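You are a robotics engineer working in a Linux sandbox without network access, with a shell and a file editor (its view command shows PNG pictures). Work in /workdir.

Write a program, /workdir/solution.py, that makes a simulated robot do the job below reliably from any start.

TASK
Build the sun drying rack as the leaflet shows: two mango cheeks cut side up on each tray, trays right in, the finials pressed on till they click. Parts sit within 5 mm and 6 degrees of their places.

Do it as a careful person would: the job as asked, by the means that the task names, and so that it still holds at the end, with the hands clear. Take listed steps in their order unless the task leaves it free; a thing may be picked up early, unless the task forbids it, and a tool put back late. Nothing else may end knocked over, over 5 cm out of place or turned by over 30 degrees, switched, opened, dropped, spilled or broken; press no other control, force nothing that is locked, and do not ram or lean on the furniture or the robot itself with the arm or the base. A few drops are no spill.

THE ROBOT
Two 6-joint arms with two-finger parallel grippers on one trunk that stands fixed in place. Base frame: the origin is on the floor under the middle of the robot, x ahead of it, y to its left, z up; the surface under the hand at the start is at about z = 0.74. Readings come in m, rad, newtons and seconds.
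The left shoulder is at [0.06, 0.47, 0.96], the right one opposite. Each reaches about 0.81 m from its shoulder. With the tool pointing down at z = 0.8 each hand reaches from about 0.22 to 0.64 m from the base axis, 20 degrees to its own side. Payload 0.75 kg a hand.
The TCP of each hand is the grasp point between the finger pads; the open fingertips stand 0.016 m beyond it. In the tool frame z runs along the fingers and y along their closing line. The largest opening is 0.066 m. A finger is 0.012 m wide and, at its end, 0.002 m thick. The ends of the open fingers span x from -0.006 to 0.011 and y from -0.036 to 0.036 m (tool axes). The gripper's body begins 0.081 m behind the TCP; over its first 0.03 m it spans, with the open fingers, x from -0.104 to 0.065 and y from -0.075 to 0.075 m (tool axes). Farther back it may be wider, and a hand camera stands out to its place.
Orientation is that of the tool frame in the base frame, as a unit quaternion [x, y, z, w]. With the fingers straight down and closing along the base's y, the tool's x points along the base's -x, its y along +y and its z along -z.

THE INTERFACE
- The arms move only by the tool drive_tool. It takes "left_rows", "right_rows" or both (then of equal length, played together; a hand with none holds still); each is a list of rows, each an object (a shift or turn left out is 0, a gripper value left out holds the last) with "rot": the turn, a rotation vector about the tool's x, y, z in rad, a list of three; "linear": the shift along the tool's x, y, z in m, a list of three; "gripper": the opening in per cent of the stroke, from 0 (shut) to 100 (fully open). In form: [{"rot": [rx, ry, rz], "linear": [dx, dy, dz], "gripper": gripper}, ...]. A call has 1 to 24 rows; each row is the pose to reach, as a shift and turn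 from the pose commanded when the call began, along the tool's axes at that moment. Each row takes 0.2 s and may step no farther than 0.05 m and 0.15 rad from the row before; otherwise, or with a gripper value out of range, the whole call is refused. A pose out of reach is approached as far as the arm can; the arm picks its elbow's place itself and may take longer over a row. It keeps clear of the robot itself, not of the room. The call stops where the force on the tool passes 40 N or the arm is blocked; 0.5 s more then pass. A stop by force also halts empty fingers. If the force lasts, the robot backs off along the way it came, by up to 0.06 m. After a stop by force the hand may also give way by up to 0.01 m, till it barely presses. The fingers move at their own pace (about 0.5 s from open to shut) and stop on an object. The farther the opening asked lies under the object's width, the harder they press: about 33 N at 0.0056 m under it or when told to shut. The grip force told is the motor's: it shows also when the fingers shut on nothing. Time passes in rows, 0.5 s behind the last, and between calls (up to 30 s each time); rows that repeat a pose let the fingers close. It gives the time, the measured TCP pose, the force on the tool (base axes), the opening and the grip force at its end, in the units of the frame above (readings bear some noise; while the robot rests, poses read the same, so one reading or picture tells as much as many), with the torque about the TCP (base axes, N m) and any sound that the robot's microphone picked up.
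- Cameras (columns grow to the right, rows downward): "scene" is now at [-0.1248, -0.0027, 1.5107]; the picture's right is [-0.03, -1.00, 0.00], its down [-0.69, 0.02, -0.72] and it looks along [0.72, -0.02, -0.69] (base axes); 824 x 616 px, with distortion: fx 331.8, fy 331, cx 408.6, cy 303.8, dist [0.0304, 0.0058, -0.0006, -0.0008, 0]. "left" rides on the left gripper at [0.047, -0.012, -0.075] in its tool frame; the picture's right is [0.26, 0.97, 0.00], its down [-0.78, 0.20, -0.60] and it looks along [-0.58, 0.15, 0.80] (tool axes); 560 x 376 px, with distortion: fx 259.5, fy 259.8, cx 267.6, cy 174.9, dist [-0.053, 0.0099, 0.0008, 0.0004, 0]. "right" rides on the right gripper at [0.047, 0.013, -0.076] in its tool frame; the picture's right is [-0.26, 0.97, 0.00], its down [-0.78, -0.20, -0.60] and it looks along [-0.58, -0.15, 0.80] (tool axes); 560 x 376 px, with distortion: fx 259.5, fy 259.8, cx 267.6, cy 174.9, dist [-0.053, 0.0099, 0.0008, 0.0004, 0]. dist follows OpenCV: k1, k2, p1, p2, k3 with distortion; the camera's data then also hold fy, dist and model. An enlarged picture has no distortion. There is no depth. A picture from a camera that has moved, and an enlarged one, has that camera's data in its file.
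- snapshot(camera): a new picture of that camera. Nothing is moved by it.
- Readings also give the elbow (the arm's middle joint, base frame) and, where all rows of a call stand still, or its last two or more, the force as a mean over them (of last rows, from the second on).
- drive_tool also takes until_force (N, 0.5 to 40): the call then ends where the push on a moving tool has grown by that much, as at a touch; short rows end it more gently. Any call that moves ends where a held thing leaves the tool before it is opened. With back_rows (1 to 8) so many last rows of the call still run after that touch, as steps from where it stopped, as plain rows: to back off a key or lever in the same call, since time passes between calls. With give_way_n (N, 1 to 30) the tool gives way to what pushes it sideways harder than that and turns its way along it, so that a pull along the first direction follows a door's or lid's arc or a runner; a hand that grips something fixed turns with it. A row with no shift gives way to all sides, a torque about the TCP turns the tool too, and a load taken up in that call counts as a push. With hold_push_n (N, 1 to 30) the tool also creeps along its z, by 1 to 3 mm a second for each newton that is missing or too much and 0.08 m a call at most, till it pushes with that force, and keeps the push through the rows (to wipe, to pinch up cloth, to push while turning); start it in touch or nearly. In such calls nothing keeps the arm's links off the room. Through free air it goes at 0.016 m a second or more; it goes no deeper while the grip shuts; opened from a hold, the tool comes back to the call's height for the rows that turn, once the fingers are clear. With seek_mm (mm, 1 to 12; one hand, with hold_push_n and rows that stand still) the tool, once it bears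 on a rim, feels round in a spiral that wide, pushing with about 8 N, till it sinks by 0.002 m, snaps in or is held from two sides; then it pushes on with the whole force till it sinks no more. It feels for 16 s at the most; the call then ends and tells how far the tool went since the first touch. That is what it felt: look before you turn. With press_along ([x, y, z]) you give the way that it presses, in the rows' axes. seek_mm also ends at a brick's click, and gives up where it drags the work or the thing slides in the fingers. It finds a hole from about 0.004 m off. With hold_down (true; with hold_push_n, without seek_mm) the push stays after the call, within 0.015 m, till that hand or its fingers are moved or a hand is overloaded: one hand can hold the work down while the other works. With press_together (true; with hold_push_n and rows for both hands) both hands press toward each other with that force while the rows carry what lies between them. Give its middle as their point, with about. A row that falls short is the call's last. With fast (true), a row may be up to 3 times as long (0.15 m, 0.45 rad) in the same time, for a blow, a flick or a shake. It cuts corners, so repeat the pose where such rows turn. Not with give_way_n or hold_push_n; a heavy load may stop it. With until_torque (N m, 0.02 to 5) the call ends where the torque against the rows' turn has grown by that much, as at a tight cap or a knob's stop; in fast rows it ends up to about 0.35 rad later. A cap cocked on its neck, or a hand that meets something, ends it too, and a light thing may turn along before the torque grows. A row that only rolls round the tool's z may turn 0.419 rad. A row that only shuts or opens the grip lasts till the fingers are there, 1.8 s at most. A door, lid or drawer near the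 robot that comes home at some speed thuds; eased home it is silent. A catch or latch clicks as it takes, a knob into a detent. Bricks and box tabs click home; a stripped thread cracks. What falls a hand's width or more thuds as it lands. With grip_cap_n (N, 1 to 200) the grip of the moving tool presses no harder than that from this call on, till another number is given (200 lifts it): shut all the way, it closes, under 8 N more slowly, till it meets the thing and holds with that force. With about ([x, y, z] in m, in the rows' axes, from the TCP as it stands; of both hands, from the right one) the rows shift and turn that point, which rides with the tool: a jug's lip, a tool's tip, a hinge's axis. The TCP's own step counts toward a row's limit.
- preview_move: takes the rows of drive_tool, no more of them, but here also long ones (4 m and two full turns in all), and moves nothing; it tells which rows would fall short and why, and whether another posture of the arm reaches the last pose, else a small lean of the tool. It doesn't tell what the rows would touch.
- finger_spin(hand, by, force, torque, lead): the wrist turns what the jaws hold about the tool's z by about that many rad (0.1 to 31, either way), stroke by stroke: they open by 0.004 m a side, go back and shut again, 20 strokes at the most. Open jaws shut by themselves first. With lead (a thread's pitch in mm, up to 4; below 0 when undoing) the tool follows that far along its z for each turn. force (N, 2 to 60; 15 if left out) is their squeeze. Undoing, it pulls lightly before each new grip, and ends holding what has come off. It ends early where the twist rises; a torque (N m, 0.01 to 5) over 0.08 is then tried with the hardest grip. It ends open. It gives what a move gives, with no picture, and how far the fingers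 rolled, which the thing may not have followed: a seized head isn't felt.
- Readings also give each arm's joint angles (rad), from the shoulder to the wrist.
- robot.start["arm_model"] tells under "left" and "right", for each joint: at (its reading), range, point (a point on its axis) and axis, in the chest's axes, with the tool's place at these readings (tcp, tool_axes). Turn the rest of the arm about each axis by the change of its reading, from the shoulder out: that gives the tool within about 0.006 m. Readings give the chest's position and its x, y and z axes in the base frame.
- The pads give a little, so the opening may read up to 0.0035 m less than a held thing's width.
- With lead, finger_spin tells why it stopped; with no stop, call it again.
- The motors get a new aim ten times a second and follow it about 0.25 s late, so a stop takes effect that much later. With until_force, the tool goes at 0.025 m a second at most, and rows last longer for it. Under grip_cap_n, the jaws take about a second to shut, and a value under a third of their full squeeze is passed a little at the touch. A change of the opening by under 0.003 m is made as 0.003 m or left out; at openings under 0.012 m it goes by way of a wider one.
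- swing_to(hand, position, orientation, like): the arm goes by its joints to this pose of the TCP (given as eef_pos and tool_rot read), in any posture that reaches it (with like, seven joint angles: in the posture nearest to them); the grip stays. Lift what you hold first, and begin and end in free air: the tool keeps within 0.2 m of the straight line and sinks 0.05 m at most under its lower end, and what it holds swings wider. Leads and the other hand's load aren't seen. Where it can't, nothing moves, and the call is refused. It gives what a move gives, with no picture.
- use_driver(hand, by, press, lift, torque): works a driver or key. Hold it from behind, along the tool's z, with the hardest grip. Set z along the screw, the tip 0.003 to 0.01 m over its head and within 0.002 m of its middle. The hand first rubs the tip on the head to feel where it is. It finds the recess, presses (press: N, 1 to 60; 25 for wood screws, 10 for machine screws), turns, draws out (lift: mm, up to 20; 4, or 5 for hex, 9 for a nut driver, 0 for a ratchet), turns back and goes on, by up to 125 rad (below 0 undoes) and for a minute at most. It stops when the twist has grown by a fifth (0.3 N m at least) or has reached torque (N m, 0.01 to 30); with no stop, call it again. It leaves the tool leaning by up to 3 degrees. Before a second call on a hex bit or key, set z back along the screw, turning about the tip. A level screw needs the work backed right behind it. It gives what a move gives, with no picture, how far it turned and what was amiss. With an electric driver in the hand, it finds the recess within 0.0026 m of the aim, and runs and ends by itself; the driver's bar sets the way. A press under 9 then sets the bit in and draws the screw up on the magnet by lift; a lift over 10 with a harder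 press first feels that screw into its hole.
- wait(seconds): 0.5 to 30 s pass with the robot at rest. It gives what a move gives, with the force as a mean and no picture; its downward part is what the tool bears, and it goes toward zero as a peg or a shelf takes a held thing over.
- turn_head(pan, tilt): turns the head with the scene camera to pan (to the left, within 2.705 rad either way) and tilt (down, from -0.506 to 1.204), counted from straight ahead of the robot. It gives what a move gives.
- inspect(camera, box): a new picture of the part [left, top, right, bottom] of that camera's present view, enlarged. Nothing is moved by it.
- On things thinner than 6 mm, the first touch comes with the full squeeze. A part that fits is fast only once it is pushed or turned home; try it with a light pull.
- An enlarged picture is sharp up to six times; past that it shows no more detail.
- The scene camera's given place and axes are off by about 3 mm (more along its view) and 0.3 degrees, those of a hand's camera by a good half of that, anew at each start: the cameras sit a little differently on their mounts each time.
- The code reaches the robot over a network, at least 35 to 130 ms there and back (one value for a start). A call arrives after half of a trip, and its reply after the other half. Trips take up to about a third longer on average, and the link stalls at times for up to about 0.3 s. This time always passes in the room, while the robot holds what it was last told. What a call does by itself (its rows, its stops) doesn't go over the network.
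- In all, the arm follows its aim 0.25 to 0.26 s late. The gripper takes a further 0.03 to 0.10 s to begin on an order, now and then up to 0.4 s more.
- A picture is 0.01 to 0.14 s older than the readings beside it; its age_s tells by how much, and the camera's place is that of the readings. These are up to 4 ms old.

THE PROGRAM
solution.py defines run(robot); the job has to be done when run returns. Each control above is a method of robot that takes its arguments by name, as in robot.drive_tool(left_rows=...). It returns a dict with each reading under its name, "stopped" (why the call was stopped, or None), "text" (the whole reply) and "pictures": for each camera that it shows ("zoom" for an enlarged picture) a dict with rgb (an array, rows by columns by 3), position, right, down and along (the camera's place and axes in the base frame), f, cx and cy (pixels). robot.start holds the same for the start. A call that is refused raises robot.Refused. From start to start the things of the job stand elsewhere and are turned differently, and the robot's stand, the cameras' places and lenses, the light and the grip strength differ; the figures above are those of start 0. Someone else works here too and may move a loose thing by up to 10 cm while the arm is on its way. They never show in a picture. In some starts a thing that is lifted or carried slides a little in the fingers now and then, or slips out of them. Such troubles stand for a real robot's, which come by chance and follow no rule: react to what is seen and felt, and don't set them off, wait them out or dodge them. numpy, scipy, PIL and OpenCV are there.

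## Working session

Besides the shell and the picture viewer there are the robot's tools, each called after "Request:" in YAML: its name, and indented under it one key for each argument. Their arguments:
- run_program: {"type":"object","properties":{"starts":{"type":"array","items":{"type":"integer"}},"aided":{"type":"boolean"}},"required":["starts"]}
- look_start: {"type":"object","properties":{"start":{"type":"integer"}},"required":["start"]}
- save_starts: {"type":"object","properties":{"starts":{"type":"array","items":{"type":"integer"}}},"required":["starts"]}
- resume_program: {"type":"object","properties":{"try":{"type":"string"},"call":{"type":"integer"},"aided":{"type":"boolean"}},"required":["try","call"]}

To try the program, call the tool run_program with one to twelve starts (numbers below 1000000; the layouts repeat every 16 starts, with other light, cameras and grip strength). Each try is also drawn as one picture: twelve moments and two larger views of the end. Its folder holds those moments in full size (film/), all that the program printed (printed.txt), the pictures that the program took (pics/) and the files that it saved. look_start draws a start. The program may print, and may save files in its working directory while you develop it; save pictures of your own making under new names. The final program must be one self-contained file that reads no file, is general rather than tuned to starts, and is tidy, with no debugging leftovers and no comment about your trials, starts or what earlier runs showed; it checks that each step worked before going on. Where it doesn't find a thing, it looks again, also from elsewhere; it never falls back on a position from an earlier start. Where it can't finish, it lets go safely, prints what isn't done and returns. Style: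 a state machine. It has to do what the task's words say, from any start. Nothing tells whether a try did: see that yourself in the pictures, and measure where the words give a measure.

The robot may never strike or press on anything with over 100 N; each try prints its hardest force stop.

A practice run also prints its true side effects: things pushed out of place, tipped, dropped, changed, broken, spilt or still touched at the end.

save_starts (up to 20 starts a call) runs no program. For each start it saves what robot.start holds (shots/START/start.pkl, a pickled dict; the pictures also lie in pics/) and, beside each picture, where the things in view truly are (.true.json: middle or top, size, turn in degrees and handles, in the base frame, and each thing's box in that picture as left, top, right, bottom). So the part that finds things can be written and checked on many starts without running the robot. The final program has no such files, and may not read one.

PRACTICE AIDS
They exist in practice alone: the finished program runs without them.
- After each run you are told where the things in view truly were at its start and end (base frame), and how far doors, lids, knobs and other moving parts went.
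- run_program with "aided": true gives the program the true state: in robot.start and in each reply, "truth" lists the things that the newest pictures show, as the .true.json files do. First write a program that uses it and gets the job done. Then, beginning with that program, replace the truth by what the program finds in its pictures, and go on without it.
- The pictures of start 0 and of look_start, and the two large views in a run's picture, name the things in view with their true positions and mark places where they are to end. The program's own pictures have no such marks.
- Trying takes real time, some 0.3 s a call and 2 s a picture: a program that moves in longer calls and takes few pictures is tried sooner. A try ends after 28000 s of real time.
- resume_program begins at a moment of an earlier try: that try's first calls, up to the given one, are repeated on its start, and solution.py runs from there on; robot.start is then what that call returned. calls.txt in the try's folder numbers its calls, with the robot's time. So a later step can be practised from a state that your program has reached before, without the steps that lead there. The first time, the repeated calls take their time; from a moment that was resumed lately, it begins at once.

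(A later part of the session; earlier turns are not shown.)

```bash
cd /workdir && cat src/d_arm.py
```

```text
# ---------------------------------------------------------------- moving

STROKE = 0.066
# How far each joint rests from its aim after moving up, and after moving down.
USUAL_LAG = np.array([[-0.002, -0.007, -0.007, -0.001, 0.001, -0.001], [0.003, 0.024, 0.006, 0.001, 0.005, 0.001]])
STIFFNESS = np.array([155, 260, 330, 55, 125, 50])
# The spread of the joints' zero errors, and of the camera's place and turn on its mount.
ERROR_SPREAD = np.array([0.02, 0.015, 0.015, 0.04, 0.04, 0.04, 0.002, 0.002, 0.002, 0.004, 0.004, 0.004])


class Trouble(Exception):
    """A step did not go as planned. The parts given as lost are no longer where they were thought to be."""

    def __init__(self, message, *lost):
        super().__init__(message)
        self.lost = lost


def finger_balls():
    balls = []
    for back in (1, 6, 12, 19, 27, 36, 47, 60, 78):
        r, half = min(1 + 0.135 * back, 11), min(6 + 0.31 * back, 24)
        balls += [(2 + x, r, 16 - back, r + 0.5) for x in np.linspace(r * 0.7 - half, half - r * 0.7, 3)]
    return np.array(balls) / 1000


FINGER_BALLS = finger_balls()
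BODY_BALLS = np.array([(x, y, -98, 19) for x in (-7, 7) for y in np.linspace(-59, 59, 6)]
                      + [(52, 0, -80, 19), (-45, 0, -125, 18), (-82, 0, -117, 31), (0, 0, -140, 36),
                         (0, 0, -195, 48)]) / 1000


def hand_balls(opening):
    finger = FINGER_BALLS + [0, opening / 2, 0, 0]
    return np.r_[finger, finger * [1, -1, 1, 1], BODY_BALLS]


def placed(T, balls):
    return np.c_[apply(T, balls[:, :3]), balls[:, 3]]


def apart(these, those):
    return (norm(these[:, None, :3] - those[:, :3], axis=2) - these[:, 3:] - those[:, 3]).min()


class Arm:
    """One arm: its readings, its calibration, what it holds, and moves that allow for the joints' friction."""

    def __init__(self, robot, hand):
        self.robot, self.hand = robot, hand
        self.errors = np.zeros(12)
        self.bias = np.eye(4)
        self.sightings = []
        self.white = None
        self.lens = dict(robot.start["pictures"][hand], rgb=np.zeros_like(robot.start["pictures"][hand]["rgb"]))
        self.load, self.width, self.grasp = {}, 0.0, None
        self.snapped = False
        self.lag, self.drift, self.heading = USUAL_LAG.copy(), np.zeros(6), np.zeros(6)
        self.read(robot.start)
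        self.aim = tool_in(robot.start, hand)
        self.goal = self.q

    def read(self, reply):
        self.reply = reply
        self.opening = reply[self.hand + "_opening"]
        self.q = joints_in(reply, self.hand)
        gap = tool_in(reply, self.hand)[:3, 3] - forward(self.hand, self.q)[:3, 3]
        J = jacobian(self.hand, self.q)[:3, :3]
        self.q[:3] += 0.5 * np.linalg.solve(J.T @ J + 0.003 * np.eye(3), J.T @ gap)
        self.carry_along()

    @property
    def held(self):
        """The part in the fingers. It is the first of the load, which maps it and what rides on it to their poses in the tool."""
        return next(iter(self.load), None)

    @property
    def grip(self):
        return self.load[self.held]

    def carry_along(self):
        for part, grip in self.load.items():
            part.T = self.tool() @ grip

    def note_load(self, parts):
        self.load = {part: inv(self.tool()) @ part.T for part in parts}

    def tool(self, q=None):
        return self.bias @ forward(self.hand, (self.q if q is None else q) + self.errors[:6])

    def joints_for(self, T):
        q = inverse(self.hand, inv(self.bias) @ T)
        return None if q is None else q - self.errors[:6]

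    def mount(self):
        return twist(self.errors[6:]) @ MOUNT[self.hand]

    def camera_by(self, errors, q):
        return forward(self.hand, q + errors[:6]) @ twist(errors[6:]) @ MOUNT[self.hand]

    def balls(self, q=None, opening=None):
        T, points, _ = chain(self.hand, (self.q if q is None else q) + self.errors[:6])
        forearm = points[3] + np.linspace(0.15, 1, 6)[:, None] * (points[2] - points[3])
        return np.r_[placed(self.bias @ T, hand_balls(self.opening if opening is None else opening)),
                     np.c_[forearm, np.full(6, 0.04)]]

    # -- calibration

    def learn(self, view):
        """Keeps a located camera pose for the calibration."""
        doubt = inv(view.information + np.eye(6)) + np.diag(np.repeat([0.0007, 0.0025], 3) ** 2)
        self.sightings.append((view.q, view.T, np.linalg.cholesky(inv(doubt)).T))

    def sway(self, q):
        """How each of the errors twists the camera."""
        camera, tool = self.camera_by(self.errors, q), forward(self.hand, q + self.errors[:6])
        J = np.c_[jacobian(self.hand, q + self.errors[:6]), np.kron(np.eye(2), tool[:3, :3])]
        J[:3] += np.cross(J[3:].T, camera[:3, 3] - tool[:3, 3]).T
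        return np.kron(np.eye(2), camera[:3, :3].T) @ J

    def calibrate(self):
        information, pull = np.diag(ERROR_SPREAD ** -2), -self.errors / ERROR_SPREAD ** 2
        for q, T, weight in self.sightings:
            J, miss = weight @ self.sway(q), weight @ untwist(inv(self.camera_by(self.errors, q)) @ T)
            trust = 1 / (1 + miss @ miss / 16)
            information, pull = information + trust * J.T @ J, pull + trust * J.T @ miss
        self.errors = self.errors + np.linalg.solve(information, pull)

    # -- motion

    def command(self, aims, opening=None, **options):
        """Sends commanded tool poses, in as many calls as they need."""
        poses, last = [], self.aim
        for aim in aims:
            step = untwist(inv(last) @ aim)
            count = int(max(norm(step[:3]) / 0.047, norm(step[3:]) / 0.143)) + 1
            poses += [between(last, aim, (k + 1) / count) for k in range(count)]
            last = aim
        for first in range(0, len(poses), 24):
            steps = [untwist(inv(self.aim) @ T) for T in poses[first:first + 24]]
            rows = [{"linear": s[:3].tolist(), "rot": s[3:].tolist()} for s in steps]
            if opening is not None:
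                rows[0]["gripper"] = float(np.clip(100 * opening / STROKE, 0, 100))
            reply = self.robot.drive_tool(**{self.hand + "_rows": rows}, **options)
            self.aim = poses[first:first + 24][-1]
            self.read(reply)
            for sound in re.findall("snap|click|pop", reply.get("heard") or ""):
                self.snapped = sound != "pop"
            stopped = reply["stopped"] or ("out of reach" if "out of reach" in reply["text"] else "")
            if stopped:
                self.aim, self.goal, self.heading = tool_in(reply, self.hand), self.q, np.zeros(6)
            if self.held and ("left the tool" in stopped or self.opening < self.width - 0.008):
                fallen, self.load = list(self.load), {}
                raise Trouble(f"the {fallen[0].kind} slipped out of the fingers", *fallen)
            if stopped:
                raise Trouble(f"the {self.hand} arm was stopped: {stopped}")

    def expected_lag(self, q):
        lag = self.lag.copy()
        lag[1, 1] += 0.025 * (np.sin(q[1] + ELBOW_KINK) - 0.6)
        return lag.mean(0) + self.heading * (lag[0] - lag[1]) / 2 + self.drift

    def follow(self, path, opening=None, free=True, **options):
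        """Goes through joint angles, one to a row. In free air it learns the lag from where it ends."""
        aims = []
        for q in path:
            self.heading = np.clip(self.heading + (q - self.goal) / 0.0008, -1, 1)
            self.goal = q
            aims.append(forward(self.hand, q - self.expected_lag(q)))
        self.command(aims, opening, **options)
        if free:
            miss = np.clip(self.q - self.goal, -0.02, 0.02)
            self.drift += miss * [0.35, 0.1, 0.25, 0.5, 0.5, 0.5]
            for side, sign in enumerate((1, -1)):
                self.lag[side] += miss * [0.15, 0.6, 0.2, 0, 0, 0] * (self.heading * sign > 0.9)

    def paced(self, corners, speed):
        """Rows along a chain of joint angles that start and end gently; speed in m/s."""
        corners = np.array(corners)
        tools = [forward(self.hand, q) for q in corners]
        steps = [untwist(inv(a) @ b) for a, b in zip(tools, tools[1:])]
        lengths = [max(norm(s[:3]), norm(s[3:]) * 0.3, np.abs(d).max() * 0.15, 1e-6)
                   for s, d in zip(steps, np.diff(corners, axis=0))]
        marks = np.r_[0, np.cumsum(lengths)]
        count = int(marks[-1] / speed / 0.2 * 1.3) + 2
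        t = np.arange(1, count + 1) / count
        eased = 0.35 * t + 0.65 * t * t * (3 - 2 * t)
        return np.stack([np.interp(eased * marks[-1], marks, joint) for joint in corners.T], 1)

    def line(self, start, end, about=np.eye(4)):
        """Joint angles along a straight move of the frame about (in the tool), or None if out of reach."""
        a, b = start @ about, end @ about
        step = untwist(inv(a) @ b)
        count = int(max(norm(step[:3]) / 0.012, norm(step[3:]) / 0.06)) + 1
        path = [self.joints_for(between(a, b, k / count) @ inv(about)) for k in range(count + 1)]
        if any(q is None for q in path) or np.abs(np.diff(path, axis=0)).max() > 0.6:
            return None
        return path

    def slide(self, T, speed=0.06, **options):
        """Moves the tool straight to T."""
        path = self.line(self.tool(self.goal), T)
        if path is None:
            raise Trouble(f"the {self.hand} arm can't reach")
        self.follow(self.paced(path, speed), **options)

    def miss(self, T, about=np.eye(4), height=1.0):
        """How far the frame about (in the tool) is from where it is with the tool at T; height weighs the vertical part."""
        way = ((self.tool() - T) @ about)[:3, 3] * [1, 1, height]
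        lever = min(0.06, self.held.shape.reach if self.held else 1)
        return max(norm(way), lever * norm(untwist(inv(T) @ self.tool())[3:]))

    def nudge(self, T, **options):
        """One short step to T, for which each joint sets out from where it really rests."""
        q = self.joints_for(T)
        if q is None:
            raise Trouble(f"the {self.hand} arm can't reach")
        off = q - self.q
        self.heading = np.where(np.abs(off) > [0.0012, 0.002, 0.003, 0.003, 0.003, 0.003], np.sign(off), self.heading)
        self.goal = q
        self.follow([q], **options)

    def settle(self, T, within, about=np.eye(4), tries=3, height=1.0):
        for _ in range(tries):
            if self.miss(T, about, height) > within:
                self.nudge(T)

    def press(self, point, force):
        """Bears straight down at the point, up to the force and back to none: each joint aims beyond by what it yields."""
        q = self.goal - self.expected_lag(self.goal)
        yields = jacobian(self.hand, self.q).T @ np.r_[-EZ, np.cross(point - self.tool()[:3, 3], -EZ)] / STIFFNESS
        self.command([forward(self.hand, q + share * force * yields) for share in (0.2, 0.4, 0.6, 0.8, 1, 1, 1, 0.6, 0.3, 0)])

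    def set_fingers(self, opening, force=None):
        self.command([self.aim], opening, **({} if force is None else {"grip_cap_n": force}))
```

```bash
cd /workdir && cat src/e_world.py
```

```text
# ---------------------------------------------------------------- what stands where

# Spreads of a part's pose: found on the mat, after a fall, left alone, and a ladder's play in the base.
ON_MAT = np.array([0.01, 0.01, 0, 0, 0, 0.1])
FALLEN = np.array([0.01, 0.01, 0.003, 0.05, 0.05, 0.1])
AT_REST = np.array([0.003, 0.003, 0, 0, 0, 0.03])
LEANING = np.array([0.0002, 0.0002, 0, 0.008, 0, 0.002])
TABLE_Z = MAT_Z - 0.008
RING = np.array([rz(turn)[:, 0] for turn in rad(np.arange(0, 360, 45))])
# The first looks: target x, y and z, then the sight line's heading, elevation, length and roll.
SURVEY = {
    "left": ((0.42, 0.16, 0.75, -20, 55, 0.30, 0), (0.42, 0.10, 0.75, -45, 55, 0.30, 25),
             (0.43, 0.01, 0.75, -30, 50, 0.30, -35), (0.53, -0.12, 0.81, -55, 33, 0.36, 10),
             (0.55, 0.02, 0.76, -35, 38, 0.30, -10), (0.45, 0.08, 0.75, -70, 45, 0.26, 35),
             (0.50, 0.16, 0.75, 10, 45, 0.27, -30), (0.55, 0.27, 0.75, -10, 48, 0.32, 0),
             (0.45, 0.28, 0.75, 15, 55, 0.27, 40)),
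    "right": ((0.42, -0.28, 0.75, 20, 55, 0.30, 0), (0.41, -0.20, 0.75, 45, 55, 0.30, -25),
              (0.42, -0.08, 0.75, 30, 50, 0.30, 35), (0.46, 0.00, 0.75, 55, 45, 0.35, -10),
              (0.56, -0.06, 0.78, 20, 38, 0.33, 10), (0.56, -0.20, 0.85, 5, 35, 0.31, 20),
              (0.56, -0.21, 0.85, 45, 35, 0.31, -20), (0.57, -0.37, 0.75, 5, 48, 0.36, 0),
              (0.43, -0.37, 0.75, -10, 55, 0.29, -40)),
}
# Departures from a wished view, the mildest first: cost, heading, elevation, distance factor, roll, angle off the tool.
VIEW_CHANGES = sorted((abs(turn) / 20 + abs(rise) / 12 + abs(farther - 1) * 4 + abs(roll) / 40 + abs(off - 44) / 16,
                       turn, rise, farther, roll, off)
                      for turn in (0, 12, -12, 25, -25, 40, -40, 60, -60) for rise in (0, 8, -8, 18, -16)
                      for farther in (1, 0.85, 1.2, 1.5) for roll in (0, 25, -25) for off in (44, 34, 54, 24))


class World:
    """Both arms, the parts as last seen, and the looking and path finding that rest on them."""

    def __init__(self, robot):
        self.robot = robot
        self.left, self.right = Arm(robot, "left"), Arm(robot, "right")
        self.parts = []
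        self.base = None

    def other(self, arm):
        return self.left if arm is self.right else self.right

    def holder(self):
        return next((arm for arm in (self.left, self.right) if arm.held), None)

    def all(self, *kinds):
        return [part for part in self.parts if part.kind in kinds]

    def riders(self, part):
        """The cheeks that lie on a tray."""
        return [cheek for cheek in self.all("cheek") if part.kind == "tray"
                and np.all(np.abs(apply(inv(part.T), cheek.at) - [0.0165, 0, 0.008]) < [0.05, 0.055, 0.014])]

    def racked(self, *kinds):
        """The parts of these kinds that rest on the base or on one another above it."""
        return [part for part in self.all(*kinds) if part not in self.left.load and part not in self.right.load
                and np.all(np.abs(apply(inv(self.base.T), part.at)[:2]) < (0.08, 0.09))]

    def loose(self, *kinds):
        """The parts of these kinds that are not yet in the rack or on a tray."""
        stowed = self.racked(*kinds) + [rider for tray in self.all("tray") for rider in self.riders(tray)]
        return [part for part in self.all(*kinds) if part not in stowed]

    def borne(self, part):
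        return self.racked(*KIT) if part is self.base else self.riders(part)

    # -- keeping clear

    def gap(self, balls, ignore=()):
        """The least distance from the balls to the table, the room, the leaflet and the parts."""
        (x, y, z), r = balls[:, :3].T, balls[:, 3]
        gaps = [z - TABLE_Z, y + 0.60, np.maximum(x - 0.17, z - 0.90)]
        if self.base:
            behind = (self.base.at[0] + 0.086 + 0.25 * (z - TABLE_Z) - x) * 0.97
            gaps.append(np.maximum(behind, np.abs(y - self.base.at[1]) - 0.25))
        least = (np.min(gaps, 0) - r).min()
        for part in self.parts:
            if part not in ignore:
                least = min(least, part.shape.distance(apply(inv(part.T), balls[:, :3]), r, least))
        return least

    def room(self, arm, q, opening=None):
        """How much room the arm, and what it holds, has at these joint angles."""
        balls, other = arm.balls(q, opening), self.other(arm).balls()[len(FINGER_BALLS) * 2 - 30:]
        balls = np.concatenate([balls] + [placed(arm.tool(q) @ grip, part.shape.balls) for part, grip in arm.load.items()])
        return min(apart(balls, other) - 0.02, self.gap(balls, arm.load))

    def travel(self, arm, T, opening=None, speed=0.18, has_way=True):
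        """Takes the tool to T, round whatever is in the way; the other arm gives way if need be."""
        arm.bias = np.eye(4)
        if arm.joints_for(T) is None:
            raise Trouble(f"the {arm.hand} arm can't reach")
        opening, other = None if arm.held else opening, self.other(arm)
        widest = max(opening or 0, arm.opening)
        path = self.way(arm, T, widest, 0.014)
        if not path and has_way and not other.held:
            self.travel(other, self.rest_pose(other), has_way=False)
            path = self.way(arm, T, widest, 0.014)
        path = path or self.way(arm, T, widest, 0.004)
        if not path:
            raise Trouble(f"no clear way for the {arm.hand} arm")
        arm.follow(arm.paced(path, speed), opening)

    def way(self, arm, end, opening, margin):
        """Joint angles along the shortest route that keeps the margin; near its ends, what room they have will do."""
        start, legs = arm.tool(arm.goal), {}
        ends = [(T[:3, 3], self.room(arm, q, opening) - 0.001) for T, q in ((start, arm.goal), (end, arm.joints_for(end)))]

        def clear(q):
            at = arm.tool(q)[:3, 3]
            return self.room(arm, q, opening) > min(margin, *(room + 0.2 * norm(at - spot) for spot, room in ends))

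        def leg(a, b):
            key = a.tobytes() + b.tobytes()
            if key not in legs:
                qa, qb = arm.goal if a is start else arm.joints_for(a), arm.joints_for(b)
                path = []
                if qa is not None and qb is not None:
                    count = int(np.abs((qb - qa) * [6, 6, 4, 2, 2, 1]).max() / 0.12) + 2
                    path = arm.line(a, b, arm.grip) or [] if arm.held else list(np.linspace(qa, qb, count))
                legs[key] = path if all(clear(path[k]) for k in np.argsort(np.arange(1, len(path) + 1) * 0.382 % 1)) else []
            return legs[key]

        for a, *middle, b in self.routes(arm, start, end):
            stops = [start, a, *middle, b, end]
            if leg(start, a) and leg(b, end) and all(leg(*pair) for pair in zip(stops, stops[1:])):
                return sum((leg(*pair) for pair in zip(stops, stops[1:])), [])

    def routes(self, arm, start, end):
        """The points that ways from start to end may pass, the shorter ways first: above the two or drawn back."""
        home = -rz(rad(30) * -SIDE[arm.hand])[:, 0]
        offsets = [shift(*(up * EZ + back * way)) for up in (0, 0.025, 0.06, 0.12, 0.2) for back in (0, 0.02, 0.05, 0.11)
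                   for way in ([-EX, home] if back else [-EX])]
        found = [[a @ start, b @ end] for a in offsets for b in offsets]
        found += [[shift(z=up) @ start, self.rest_pose(arm), shift(z=up) @ end] for up in (0, 0.04, 0.1) if not arm.held]
        return sorted(found, key=lambda route: norm(np.diff([T[:3, 3] for T in (start, *route, end)], axis=0), axis=1).sum()
                      + 0.01 * norm(route[0] - start) + 0.01 * norm(route[-1] - end))

    @staticmethod
    def rest_pose(arm):
        side = SIDE[arm.hand]
        return pose(fingers(-25 * side, 15), (0.34, 0.36 * side, 1.02))

    def rest(self, arm):
        if not arm.held and arm.miss(self.rest_pose(arm)) > 0.03:
            self.travel(arm, self.rest_pose(arm))

    # -- looking

    def picture(self, arm, around=None):
        """A picture from the arm's camera, enlarged to the points around if they are given."""
        camera = arm.tool() @ arm.mount()
        if around is None:
            reply = self.robot.snapshot(camera=arm.hand)
        else:
            lens = View(arm.lens, camera, np.zeros(3))
            uv, size = lens.project(around), np.array([lens.width, lens.height])
            half = size * np.clip((np.ptp(uv, axis=0) / size).max() + 0.06, 0.25, 1) / 2
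            middle = np.clip((uv.min(0) + uv.max(0)) / 2, half, size - half)
            reply = self.robot.inspect(camera=arm.hand, box=np.r_[middle - half, middle + half].tolist())
        view = View(next(iter(reply["pictures"].values())), camera, arm.white)
        view.arm, view.q = arm, arm.q
        self.mask_hands(view, arm, arm.tool(), arm.opening)
        return view

    def mask_hands(self, view, arm, tool, opening):
        other = self.other(arm)
        view.cover_fingers(tool, opening)
        view.cover_fingers(other.tool(), other.opening, 0.0015)
        for *centre, r in other.balls()[2 * len(FINGER_BALLS):]:
            view.cover(centre + 0.8 * r * np.array([(x, y, z) for x in (-1, 1) for y in (-1, 1) for z in (-1, 1)]), 0)

    @staticmethod
    def aimed(arm, target, heading, elevation, distance, roll=0.0, off_axis=42.0):
        """The tool pose that shows the target between the fingers, seen along heading from elevation (degrees)."""
        sight = fingers(heading, 90 - elevation, roll)
        R = sight @ ry(rad(off_axis))
        return pose(R, target - distance * sight[:, 2] - R @ MOUNT[arm.hand][:3, 3])

    def viewpoint(self, arm, points, heading, elevation, distance):
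        """A clear tool pose, near the wished sight line, from which most of the points show."""
        target = (points.min(0) + points.max(0)) / 2
        lens = View(arm.lens, np.eye(4), np.zeros(3))
        lens.cover_fingers(inv(MOUNT[arm.hand]), STROKE)
        others = self.other(arm).balls()
        best, least = None, np.inf
        for cost, turn, rise, farther, roll, off_axis in VIEW_CHANGES:
            if cost >= least:
                break
            T = self.aimed(arm, target, heading + turn, elevation + rise, distance * farther, roll, off_axis)
            q = arm.joints_for(T)
            if q is None or q[2] < 0.55 or q[4] < 0.25:
                continue
            lens.T = T @ arm.mount()
            shown, eye = lens.sees(points, 12), lens.T[:3, 3]
            if cost + 12 * (1 - shown.mean()) >= least or self.room(arm, q, STROKE) < 0.016:
                continue
            way = points - eye
            along = np.clip((others[:, :3] - eye) @ way.T / (way * way).sum(1), 0, 0.97)
            shown &= (norm(eye + along[..., None] * way - others[:, None, :3], axis=2) > others[:, 3:]).all(0)
            for part in self.parts:
                back = inv(part.T)
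                shown &= ~part.shape.hides(apply(back, points - 0.05 * way), apply(back, eye))
            if cost + 12 * (1 - shown.mean()) < least:
                best, least = T, cost + 12 * (1 - shown.mean())
        if best is None:
            raise Trouble(f"the {arm.hand} hand finds no place to look from")
        return best

    def look_at(self, arm, points, heading, elevation, distance):
        """Brings the camera to the points; heading is counted from the rack's own front to back."""
        if arm.held:
            raise Trouble(f"the {arm.hand} hand is not free to look")
        heading += np.degrees(yaw_of(self.base.T))
        self.travel(arm, self.viewpoint(arm, points, heading, elevation, distance), STROKE)

    def locate(self, views, free=None):
        """Fits the views to the scene and the free parts to the views, and corrects the arms by that.

        Where the first of the free parts fits badly, a wider search is tried. Returns how much of its outline shows,
        and the share of that which was found."""
        free, bodies, results = free or {}, self.parts + views, []
        start, leaning = [body.T for body in bodies], {ladder: LEANING for ladder in self.racked("ladder")}
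        anchors = [view.arm.camera_by(view.arm.errors, view.q) for view in views]
        for slack, reaches, handicap in ((1, (5,), 0), (4, (18, 5), 0.06)):
            for body, T in zip(bodies, start):
                body.T = T
            for reach in reaches:
                shares = fit(views, self.parts, {**leaning, **{part: slack * s for part, s in free.items()}},
                             reach=reach, borne=self.borne, anchors=anchors)
            count, share = shares[next(iter(free))] if free else (0, 1)
            results.append((share - handicap, count, share, [body.T for body in bodies]))
            if share > 0.85 or count < 15:
                break
        _, count, share, poses = max(results, key=lambda result: result[0])
        log("   fits", [(r[1], round(float(r[2]), 2)) for r in results]) if len(results) > 1 else None
        for body, T in zip(bodies, poses):
            body.T = T
        for view in views:
            arm = view.arm
            arm.learn(view)
            arm.calibrate()
            if view.q is arm.q:
                arm.bias = view.T @ inv(arm.camera_by(arm.errors, arm.q))
        return count, share

    def look_round(self):
        """Pictures of the whole mat from both hands."""
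        views = []
        for arm in (self.left, self.right):
            self.travel(arm, self.rest_pose(arm), STROKE)
        for arm in (self.left, self.right):
            for look in SURVEY[arm.hand]:
                with suppress(Trouble):
                    if self.base:
                        self.look_at(arm, np.array(look[:3]) + 0.04 * RING, *look[3:6])
                    else:
                        self.travel(arm, self.aimed(arm, np.array(look[:3]), *look[3:]))
                    views.append(self.picture(arm))
            self.rest(arm)
        return views

    def survey(self):
        """Looks over the mat with both hands, calibrates the arms and finds every part."""
        self.parts, self.base = [], None
        views = self.look_round()
        whites = {arm: np.median([view.white for view in views if view.arm is arm], 0) for arm in (self.left, self.right)}
        for view in views:
            view.white = view.arm.white = whites[view.arm]
        self.adjust_on_spots(views)
        self.find_furniture(views)
        self.find_loose(views, ON_MAT)
        for reach in (6, 4, 3):
            sway = np.concatenate([np.kron([view.arm is self.left, view.arm is self.right],
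                                           view.arm.sway(view.q) * ERROR_SPREAD) for view in views])
            shares = fit(views, self.parts, {part: ON_MAT for part in self.parts}, (0.0005, 0.002), reach,
                         shared=sway @ sway.T)
            self.recalibrate(views)
        self.parts = [part for part in self.parts if shares[part][1] > 0.3 or part.kind not in KIT]

    def recalibrate(self, views):
        for arm in (self.left, self.right):
            arm.sightings = []
        for view in views:
            view.arm.learn(view)
        for arm in (self.left, self.right):
            arm.calibrate()
        for view in views:
            view.T = view.arm.camera_by(view.arm.errors, view.q)

    def adjust_on_spots(self, views):
        """Solves for the arms' errors and the places of the finials and cheeks together, view by view."""
        arms, marks, seen = (self.left, self.right), [], []

        def misses(x):
            errors, places = dict(zip(arms, x[:24].reshape(2, 12))), x[24:].reshape(-1, 2)
            out = [x[:24] / np.tile(ERROR_SPREAD, 2) / 2]
            for view, which, uv in seen:
                points = np.c_[places[which], [marks[k][1][2] for k in which]]
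                out.append((view.pixels(apply(inv(view.arm.camera_by(errors[view.arm], view.q)), points)) - uv).ravel())
            return np.concatenate(out)

        for view in views:
            view.T = view.arm.camera_by(view.arm.errors, view.q)
            found = spots(view)
            if not found:
                continue
            which = self.match(found, marks, 0.05)
            for k, spot in enumerate(found):
                if which[k] is None:
                    which[k] = len(marks)
                    marks.append(spot)
            seen.append((view, which, view.project([place for _, place, _ in found])))
            x = np.concatenate([arm.errors for arm in arms] + [place[:2] for _, place, _ in marks])
            x = least_squares(misses, x, loss="cauchy", f_scale=2, x_scale=0.01, max_nfev=25).x
            for arm, errors in zip(arms, x[:24].reshape(2, 12)):
                arm.errors = errors
            for mark, place in zip(marks, x[24:].reshape(-1, 2)):
                mark[1][:2] = place
        for view in views:
            view.T = view.arm.camera_by(view.arm.errors, view.q)

    @staticmethod
    def match(found, marks, reach):
        """For each spot the index of its mark, or None, under the common shift that explains most of them."""
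        if not marks:
            return [None] * len(found)
        apart = np.array([[mark[1] - spot[1] + (mark[0] != spot[0]) for mark in marks] for spot in found])
        shifts = [np.zeros(3)] + [d for d in apart.reshape(-1, 3) if norm(d) < reach]
        best = min(shifts, key=lambda d: np.minimum(norm(apart - d, axis=2).min(1), 0.018).sum() + 0.25 * norm(d))
        return [int(d.argmin()) if d.min() < 0.018 else None for d in norm(apart - best, axis=2)]

    def find_furniture(self, views):
        """Finds what stays where it is: the base, the mat and the ladders' holders."""
        self.find_large(views, "ladder", 2, ON_MAT)
        self.find_large(views, "base", 1, ON_MAT)
        if not self.all("base"):
            raise Trouble("the base was not found")
        self.base = self.all("base")[0]
        self.parts.append(Part("mat", self.base.T))
        for ladder in self.all("ladder"):
            self.parts.append(Part("holder", shift(z=MAT_Z - ladder.at[2]) @ ladder.T))

    def missing(self):
        return [kind for kind, count in KIT.items() if len(self.all(kind)) < count]

    def find_loose(self, views, spread):
        """Looks in the views for the parts that are missing."""
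        for kind in self.missing():
            if kind in PATTERNS:
                self.find_large(views, kind, KIT[kind], spread)
        for view in views:
            for kind, place, yaw in spots(view) if self.missing() else ():
                sight = (place - view.T[:3, 3]) / norm(place - view.T[:3, 3])
                known = any(norm(np.cross(apply(part.T, part.shape.middle) - place, sight)) < 0.018 for part in self.all(kind))
                if kind in self.missing() and not known:
                    self.confirm(views, [Part(kind, planar(*place[:2], MAT_Z + up, yaw)) for up in self.floors(place)], spread)

    def floors(self, place):
        """The heights over the mat at which a small part may lie at this place."""
        return [0.004 for tray in self.all("tray") if norm(apply(tray.T, 0.0165 * EX) - place) < 0.07] or [0]

    def find_large(self, views, kind, count, spread):
        for T in search(views, kind, count + 2):
            if len(self.all(kind)) < count and all(norm(part.at[:2] - T[:2, 3]) > 0.03 for part in self.all(kind)):
                turns = (0, np.pi) if kind == "ladder" else (0,)
                self.confirm(views, [Part(kind, T @ planar(0, 0, 0, turn)) for turn in turns], spread)

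    def confirm(self, views, guesses, spread, least=0.4):
        """Fits each guess to the pictures and keeps the best one if its edges are really there."""
        scores = []
        for part in guesses:
            near = sorted(views, key=lambda view: -view.sees(apply(part.T, part.shape.points)).mean())[:6]
            for reach in (14, 6):
                count, share = fit(near, self.parts + [part], {part: spread}, (0.0002, 0.0005), reach, [part])[part]
            scores.append(share * (count > 25))
        log("  guess", part.kind, mm(part.T), count, np.round(scores, 2))
        if max(scores) > least:
            self.parts.append(guesses[int(np.argmax(scores))])

    def look_again(self, lost):
        """Looks for missing parts round where the lost ones were last seen, or over the whole mat if there are none."""
        views = [] if lost else self.look_round()
        for arm in (self.left, self.right) if lost else ():
            near = np.mean([part.at for part in lost], 0)
            self.rest(self.other(arm))
            with suppress(Trouble):
                views += self.views_from_home(arm, np.r_[np.r_[near[:2], MAT_Z] + 0.09 * RING, corners(lost[0])], (-20, 20))
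        for view in views:
            self.locate([view])
        self.find_loose(views, FALLEN)
        for part in lost:
            if part.kind in self.missing():
                self.confirm(views, [Part(part.kind, T) for T in (part.T, *part.origins)], FALLEN, 0.6)

    def views_from_home(self, eye, points, turns=(0,)):
        """Pictures of points on the mat, taken from the side of the arm's shoulder."""
        heading = np.degrees(np.arctan2(*(points.mean(0) - shoulder(eye.hand))[1::-1]))
        return self.views_of(eye, points, [(heading + turn, 50, 0.32) for turn in turns])

    def views_of(self, eye, points, sights):
        """Pictures of the points from each of the sights, or from where the camera is if there are none."""
        views = []
        for sight in sights or [None]:
            if sight:
                self.look_at(eye, points, *sight)
            views.append(self.picture(eye, points))
        return views
```

```bash
cd /workdir && cat src/f_skills.py
```

```text
# ---------------------------------------------------------------- handling parts

# The spread of a part's pose between the pads (tool axes); a finial turns there most easily.
PADS = shift(0.002, 0, 0.010)
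IN_HAND = {kind: np.array([0.003, 0.0015, 0.003, 0.03, 0.25 if kind == "finial" else 0.06, 0.03]) for kind in KIT}
GRIP_FORCE = {"cheek": 4}
FULL_FORCE = 200
# The least bend of the elbow that leaves reach for corrections.
ELBOW_AT_GOAL = 0.64


class Grasp:
    """A tool pose in a part's frame: point lies depth behind the fingertips and below their middle line (all in mm)."""

    def __init__(self, point, R, depth, width, cost=0.0, slack=14, below=0):
        self.T = pose(R, np.array(point) / 1000) @ shift(-0.002 - below / 1000, 0, depth / 1000 - 0.016)
        self.width, self.cost = width / 1000, cost
        self.opening = min(STROKE, (width + slack) / 1000)


def make_grasps():
    leans = [(lean, spin) for lean in range(-60, 61, 5) for spin in (0, 180)]
    return {
        "pin": [Grasp((-46, 0, 175), fingers(yaw, lean), 7, 7.4, abs(lean - 40) / 40 + abs(yaw - 20) / 60)
                for yaw in range(0, 61, 10) for lean in range(30, 76, 5)],
        "rung": [Grasp((0, 0, 154), fingers(0, lean, spin), 11, 14, abs(lean) / 60) for lean, spin in leans],
        "tray": [Grasp((-57.5, 0, 11), fingers(0, lean, spin), 6 - abs(lean) / 30, 20, abs(lean - 20) / 100 + spin / 400)
                 for lean, spin in leans],
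        "cheek": [Grasp((x, 0, 20), fingers(0, lean, spin), 8, width, abs(lean) / 40 + abs(x) / 10, 12)
                  for x, width in ((0, 42), (13, 41), (-13, 41), (22, 37), (-22, 37)) for lean, spin in leans
                  if not x or lean % 15 == 0],
        "roof": [Grasp((0, 0, 21), fingers(yaw, lean, spin), 7 - abs(lean) / 30, width, abs(lean) / 100, 12)
                 for lean, spin in leans for yaw, width in ((0, 48), (90, 13))],
        "finial": [Grasp((0, 0, 13.5), fingers(yaw, lean), 6 - lean / 30, 20, lean / 60)
                   for yaw in range(0, 360, 15) for lean in (0, 15, 30, 40, 45, 50, 54, 57, 66, 75)],
        "finial top": [Grasp((0, 0, 20), fingers(yaw, lean), 0, 0, abs(lean - 45) / 30, 0, 6)
                       for yaw in range(0, 360, 15) for lean in (35, 45, 52, 58, 63, 68)],
    }


GRASPS = make_grasps()
Plan = namedtuple("Plan", "cost arm grasp here there")


def strain(q):
    """A cost for postures that are nearly stretched or have a nearly straight wrist."""
    return max(0, 0.8 - q[2]) * 6 + max(0, 0.3 - q[4]) * 6


def footprint(image, shape, T, corner):
    """Draws what the shape at T covers from above into a map with that corner."""
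    cells = (apply(T, shape.points)[:, :2] - corner) / MAP_STEP
    return cv2.fillConvexPoly(image, cv2.convexHull(np.round(cells[:, ::-1]).astype(np.int32)), 1)


class Hands(World):
    """Picking up, carrying, watching and putting down."""

    # -- choosing how

    def reach_cost(self, arm, part, T, grasp, elbow=0.5):
        """What it costs to hold the part by the grasp at T and above it, with the elbow bent that much; may be infinite."""
        qs = []
        for up in (0, 0.025):
            qs.append(arm.joints_for(shift(z=up) @ T @ grasp.T))
            if qs[-1] is None or qs[-1][2] < elbow or np.any((qs[-1] < JOINT_LOW + 0.12) | (qs[-1] > JOINT_HIGH - 0.04)):
                return np.inf
        balls = arm.balls(qs[0], grasp.opening)
        body, moving = balls[2 * len(FINGER_BALLS):], (part, *self.riders(part))
        gap = min(self.gap(body, moving), part.shape.distance(apply(inv(T), body[:, :3]), body[:, 3], 1),
                  self.gap(balls, (*moving, *self.all("mat"))) + 0.003)
        return max(strain(q) for q in qs) + max(0, 0.010 - gap) * 100 if gap > 0.002 else np.inf

    def options(self, part, T, grasps=None, elbow=0.5):
        """Every way to hold the part at T, the cheapest first."""
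        plans = (Plan(grasp.cost + self.reach_cost(arm, part, T, grasp, elbow), arm, grasp, T, T)
                 for arm in (self.right, self.left) for grasp in grasps or GRASPS[part.kind])
        return sorted((plan for plan in plans if plan.cost < np.inf), key=lambda plan: plan.cost)

    def cheapest(self, part, plans, T):
        """The cheapest of the plans whose hold also serves with the part at T and on the way between, or None."""
        best, least = None, np.inf
        for cost, arm, grasp, here, _ in plans:
            for there in part.like_poses(T) if cost < least else ():
                turn = abs(yaw_of(inv(here) @ there))
                total = cost + 0.1 * turn + self.reach_cost(arm, part, there, grasp) if turn < rad(170) else np.inf
                if (total < least and arm.line(*(shift(z=0.025) @ P @ grasp.T for P in (here, there)), inv(grasp.T))
                        and all(self.approach(arm, part, P, grasp) is not None for P in (here, there))):
                    best, least = Plan(total, arm, grasp, here, there), total
        return best

    def plan(self, part, goal, grasps=None):
        """How to take the part from where it is (there) to the goal (here) in one grip, or None."""
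        return self.cheapest(part, self.options(part, goal, grasps, ELBOW_AT_GOAL), part.T)

    def free_places(self, part, turn_step, towards, keep_off=(), margin=0.012):
        """Clear poses on the mat for the part, those that lie on the way from it towards a point first."""
        taken = 1 - footprint(np.zeros(MAP_SIZE, np.uint8), SHAPES["mat"], self.base.T, MAP_CORNER)
        for other in (*self.parts, *keep_off):
            if other is not part and other.kind != "mat":
                footprint(taken, other.shape, other.T, MAP_CORNER)
        clear = cv2.distanceTransform(1 - taken, cv2.DIST_L2, 5) * MAP_STEP
        found = []
        for yaw in yaw_of(self.base.T) + rad(np.arange(0, 360 / part.symmetry, turn_step)):
            outline = footprint(np.zeros((121, 121), np.uint8), part.shape, planar(0, 0, 0, yaw), -60 * MAP_STEP)
            cells = cv2.erode(clear, outline).reshape(26, 10, 52, 10).transpose(0, 2, 1, 3).reshape(26, 52, 100)
            for i, j in np.argwhere(cells.max(2) >= margin):
                at = MAP_CORNER + MAP_STEP * (np.array([i, j]) * 10 + divmod(cells[i, j].argmax(), 10))
                detour = norm(at - part.at[:2]) + 1.5 * norm(at - towards[:2])
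                found.append((detour - 8 * min(cells[i, j].max(), 0.03), planar(*at, MAT_Z, yaw)))
        return [T for _, T in sorted(found, key=lambda item: item[0])]

    def stopover(self, part, goal, grasps=None, suits=lambda first, second: True):
        """Plans from where the part is to a free spot where it can change grips, and from the goal back to that spot."""
        starts, ends, found = self.options(part, part.T, grasps), self.options(part, goal, grasps, ELBOW_AT_GOAL), []
        perches = [roof.T @ shift(0, y, 0.009) for roof in self.racked("roof") for y in (0.065, -0.065) if part.kind == "finial"]
        for spot in self.free_places(part, 30, goal[:3, 3]) + perches:
            second = self.cheapest(part, ends, spot)
            first = second and self.cheapest(part, [plan for plan in starts if suits(plan, second)], spot)
            if first:
                found.append((first.cost + second.cost + 0.05 * len(found), first, second))
                if len(found) > 10:
                    break
        if not found:
            raise Trouble(f"no way to bring the {part.kind} to its place")
        return min(found, key=lambda item: item[0])[1:]

    # -- taking and leaving

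    def fetch(self, part, goal):
        """Lifts the part with a grip that serves at the goal, after setting it down once if it needs that."""
        plan = self.plan(part, goal)
        if not plan:
            self.move(part, self.stopover(part, goal)[0])
            plan = self.plan(part, goal)
        if not plan:
            raise Trouble(f"no grip on the {part.kind} serves")
        part.T = plan.there
        self.pick(plan.arm, part, plan.grasp)
        self.lift(plan.arm, 0.028)
        return plan.arm

    def move(self, part, plan):
        self.pick(plan.arm, part, plan.grasp)
        self.lift(plan.arm, 0.028)
        self.set_down(plan.arm, plan.there)

    def move_aside(self, parts, keep_off):
        """Sets one of the parts down on a free place."""
        for allowance in (1, np.inf):
            for part in parts:
                starts = self.options(part, part.T)
                for spot in self.free_places(part, 45, part.at, keep_off)[:150] if starts else ():
                    plan = self.cheapest(part, starts, spot)
                    if plan and plan.cost < starts[0].cost + allowance:
                        return self.move(part, plan)
        raise Trouble(f"a {parts[0].kind} can't be moved out of the way")

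    def approach(self, arm, part, T, grasp):
        """The pose that the fingers come from to the part at T: back along the tool and above it. None if there is no room."""
        tool, ignore = T @ grasp.T, (part, *self.riders(part), *self.all("mat"))
        for up, back in ((0.016, 0.026), (0.03, 0.01), (0.006, 0.035), (0.035, 0), (0.024, 0)):
            near = shift(z=up) @ tool @ shift(z=-back)
            path = arm.line(near, tool)
            if path and min(self.gap(arm.balls(q, grasp.opening), ignore) for q in path) > -0.002:
                return near

    def pick(self, arm, part, grasp):
        """Closes the fingers on the part, after one more look from close by."""
        near = self.approach(arm, part, part.T, grasp)
        if near is None:
            raise Trouble(f"no room to reach the {part.kind}")
        self.make_way(arm, part.T @ grasp.T)
        self.travel(arm, near, grasp.opening)
        log("pick", part.kind, arm.hand, "grasp", mm(grasp.T))
        self.recheck(part, self.picture(arm))
        T = part.T @ grasp.T
        arm.slide(between(T, arm.tool(arm.goal), 0.5), 0.05)
        arm.settle(between(T, arm.tool(arm.goal), 1), 0.002, tries=1)
        arm.slide(T, 0.03)
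        arm.settle(T, 0.002, tries=2)
        log("  at grasp", mm(inv(T) @ arm.tool()))
        self.close_on(arm, part, grasp)

    def close_on(self, arm, part, grasp):
        """Shuts the fingers and notes how the part lies in them: they centre it and turn it along their pads."""
        riders = {rider: inv(part.T) @ rider.T for rider in self.riders(part)}
        arm.set_fingers(0, GRIP_FORCE.get(part.kind, FULL_FORCE))
        log("  closed", arm.opening, arm.reply[arm.hand + "_gripper_force"], mm(inv(part.T @ grasp.T) @ arm.tool()))
        if abs(arm.opening + 0.0015 - grasp.width) > 0.004:
            arm.set_fingers(grasp.opening)
            raise Trouble(f"the fingers missed the {part.kind}", part, *riders)
        grip = twist(untwist(inv(arm.tool()) @ part.T @ grasp.T) * [1, 0, 1, 0.5, 1, 0.5]) @ inv(grasp.T)
        arm.load, arm.width = {part: grip, **{rider: grip @ T for rider, T in riders.items()}}, arm.opening
        part.origins, arm.grasp, arm.snapped = [part.T], grasp, False
        arm.carry_along()

    def make_way(self, arm, T):
        """Sends the other arm to rest if it is near the arm with its tool at T."""
        q = arm.joints_for(T)
        if q is not None and apart(arm.balls(q, STROKE), self.other(arm).balls()) < 0.07:
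            self.rest(self.other(arm))

    @staticmethod
    def move_held(arm, T, speed=0.05, **options):
        """Moves the held part straight to T."""
        arm.slide(T @ inv(arm.grip), speed, **options)

    def lift(self, arm, height):
        self.move_held(arm, shift(z=height) @ arm.tool(arm.goal) @ arm.grip)

    def carry(self, arm, T):
        self.make_way(arm, T @ inv(arm.grip))
        self.travel(arm, T @ inv(arm.grip), speed=0.11)

    def lower(self, arm, T, onto=None):
        """Carries the held part over T, checks the grip and the part that it goes onto, and lowers it till it bears."""
        self.carry(arm, shift(z=0.02) @ T)
        view = self.picture(arm)
        self.measure(arm, [view], {})
        if onto:
            T = inv(onto.T) @ T
            self.recheck(onto, view)
            T = onto.T @ T
        self.move_held(arm, shift(z=0.006) @ T, 0.04)
        arm.settle(shift(z=0.006) @ T @ inv(arm.grip), 0.0015, arm.grip)
        self.move_held(arm, shift(z=-0.0005) @ T, 0.025, free=False)
        log("  lowered", mm(inv(T) @ arm.held.T), arm.reply[arm.hand + "_wrist_force"])

    def put_down(self, arm, T, onto=None):
        part = arm.held
        self.lower(arm, T, onto)
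        self.release(arm, planar(*part.at[:2], T[2, 3], yaw_of(part.T)))
        self.recheck(part, self.picture(arm))
        log("  put", mm(inv(T) @ part.T))

    def set_down(self, arm, T):
        if T[2, 3] < MAT_Z + 0.01:
            self.check_bare(self.other(arm), arm.held, T)
        self.put_down(arm, T)

    def put_back(self, arm):
        """Sets the held part down where it was taken from, or else on a free place that this grip can reach."""
        part, grasp = arm.held, copy(arm.grasp)
        grasp.T = inv(arm.grip)
        spots = [T for T in part.origins if tilt_of(T) < 0.05 and T[2, 3] < MAT_Z + 0.003]
        spots += [T for spot in self.free_places(part, 30, part.at) for T in part.like_poses(spot)]
        part.origins = []
        for T in spots:
            if self.reach_cost(arm, part, T, grasp, 0.6) < np.inf and arm.line(arm.tool(), shift(z=0.02) @ T @ grasp.T, arm.grip):
                return self.set_down(arm, T)
        raise Trouble(f"there is no place to set the {part.kind} down")

    def recheck(self, part, view):
        """Touches up the place of a part that lies at rest, and makes sure that it is still there."""
        before, riders = part.T, self.riders(part)
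        count, share = self.locate([view], {part: AT_REST, **{rider: AT_REST / 3 for rider in riders}})
        log("  recheck", self.robot.n, part.kind, count, round(share, 2), mm(inv(before) @ part.T))
        if share < 0.5 and count >= 12:
            raise Trouble(f"the {part.kind} is not where it was", part, *riders)

    def check_bare(self, eye, part, T):
        """Makes sure that nothing has come to lie on the mat where the part is to stand at T."""
        cells = np.argwhere(footprint(np.zeros(MAP_SIZE, np.uint8), part.shape, T, MAP_CORNER))
        points = np.c_[MAP_CORNER + MAP_STEP * cells, np.full(len(cells), MAT_Z)]
        try:
            view = self.views_from_home(eye, corners(part, T))[0]
        except Trouble:
            return
        self.locate([view])
        for known in self.all("base", *KIT):
            view.cover(corners(known), 0.004)
        strange = points[view.sees(points) & (norm(view.colours_at(view.project(points))[:, 1:], axis=1) > 0.22)]
        log("  bare", self.robot.n, len(points), view.sees(points).sum(), len(strange))
        if len(strange) > 25:
            suspects = [other for other in self.loose(*KIT) if other is not part and norm(other.at - strange.mean(0)) < 0.17]
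            raise Trouble("something has been moved", *suspects)

    def release(self, arm, T, slack=0.008):
        """Leaves the held part at T: opens the fingers a little and draws them off."""
        settling = T @ inv(arm.held.T)
        for part in arm.load:
            part.T = settling @ part.T
        arm.load = {}
        arm.set_fingers(min(STROKE, arm.width + slack), FULL_FORCE)
        self.back_off(arm, (0.016, 0.022), (0.026, 0.005), (0.006, 0.03))

    @staticmethod
    def back_off(arm, *steps, **options):
        """Takes the first of the steps (up, and back along the tool) that is in reach."""
        for up, back in steps:
            away = shift(z=up) @ arm.tool() @ shift(z=-back)
            if arm.line(arm.tool(arm.goal), away):
                return arm.slide(away, 0.05, **options)

    # -- watching

    def measure(self, arm, views, free):
        """Fits what the arm holds to the views. With nothing else free, the grip is only touched up."""
        part, before = arm.held, arm.held.T
        arm.carry_along()
        spread = adjoint(inv(arm.grip) @ PADS) * IN_HAND[part.kind] * (1 if free else 0.2)
        count, share = self.locate(views, {part: spread, **free})
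        arm.note_load(arm.load)
        log("  measure", self.robot.n, count, round(share, 2), "moved", mm(inv(before) @ part.T), "bias", mm(inv(arm.tool()) @ inv(arm.bias) @ arm.tool()), *(("base", mm(inv(self.all("mat")[0].T) @ self.base.T)) if free else ()))
        if share < 0.35 and count > 20:
            raise Trouble(f"the {part.kind} is not seen in the fingers")

    def watch(self, arm, points, sights=()):
        """Measures how the held part lies, with its own hand's camera and the other one's; from new sights, the rack too."""
        views = self.views_of(self.other(arm), points, sights) + [self.picture(arm)]
        self.measure(arm, views, {part: AT_REST / 3 for part in (self.base, *self.riders(arm.held)) if sights})

    def align(self, arm, onto, place, points, within, about, height=1.0):
        """Brings the held part, or the frame about in it, to a place that is counted from the part onto."""
        miss = 0
        for _ in range(5):
            self.move_held(arm, onto.T @ place)
            arm.settle(onto.T @ place @ inv(arm.grip), 0.7 * within, arm.grip @ about, height=height)
            self.watch(arm, points)
            log("  align", mm(inv(onto.T @ place) @ arm.held.T), [mm(inv(self.base.T) @ l.T) for l in self.racked("ladder")])
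            before, miss = miss, arm.miss(onto.T @ place @ inv(arm.grip), arm.grip @ about, height)
            if miss < within:
                break
            if min(before, miss) > 0.0045:
                raise Trouble(f"something holds up the {arm.held.kind}")
```

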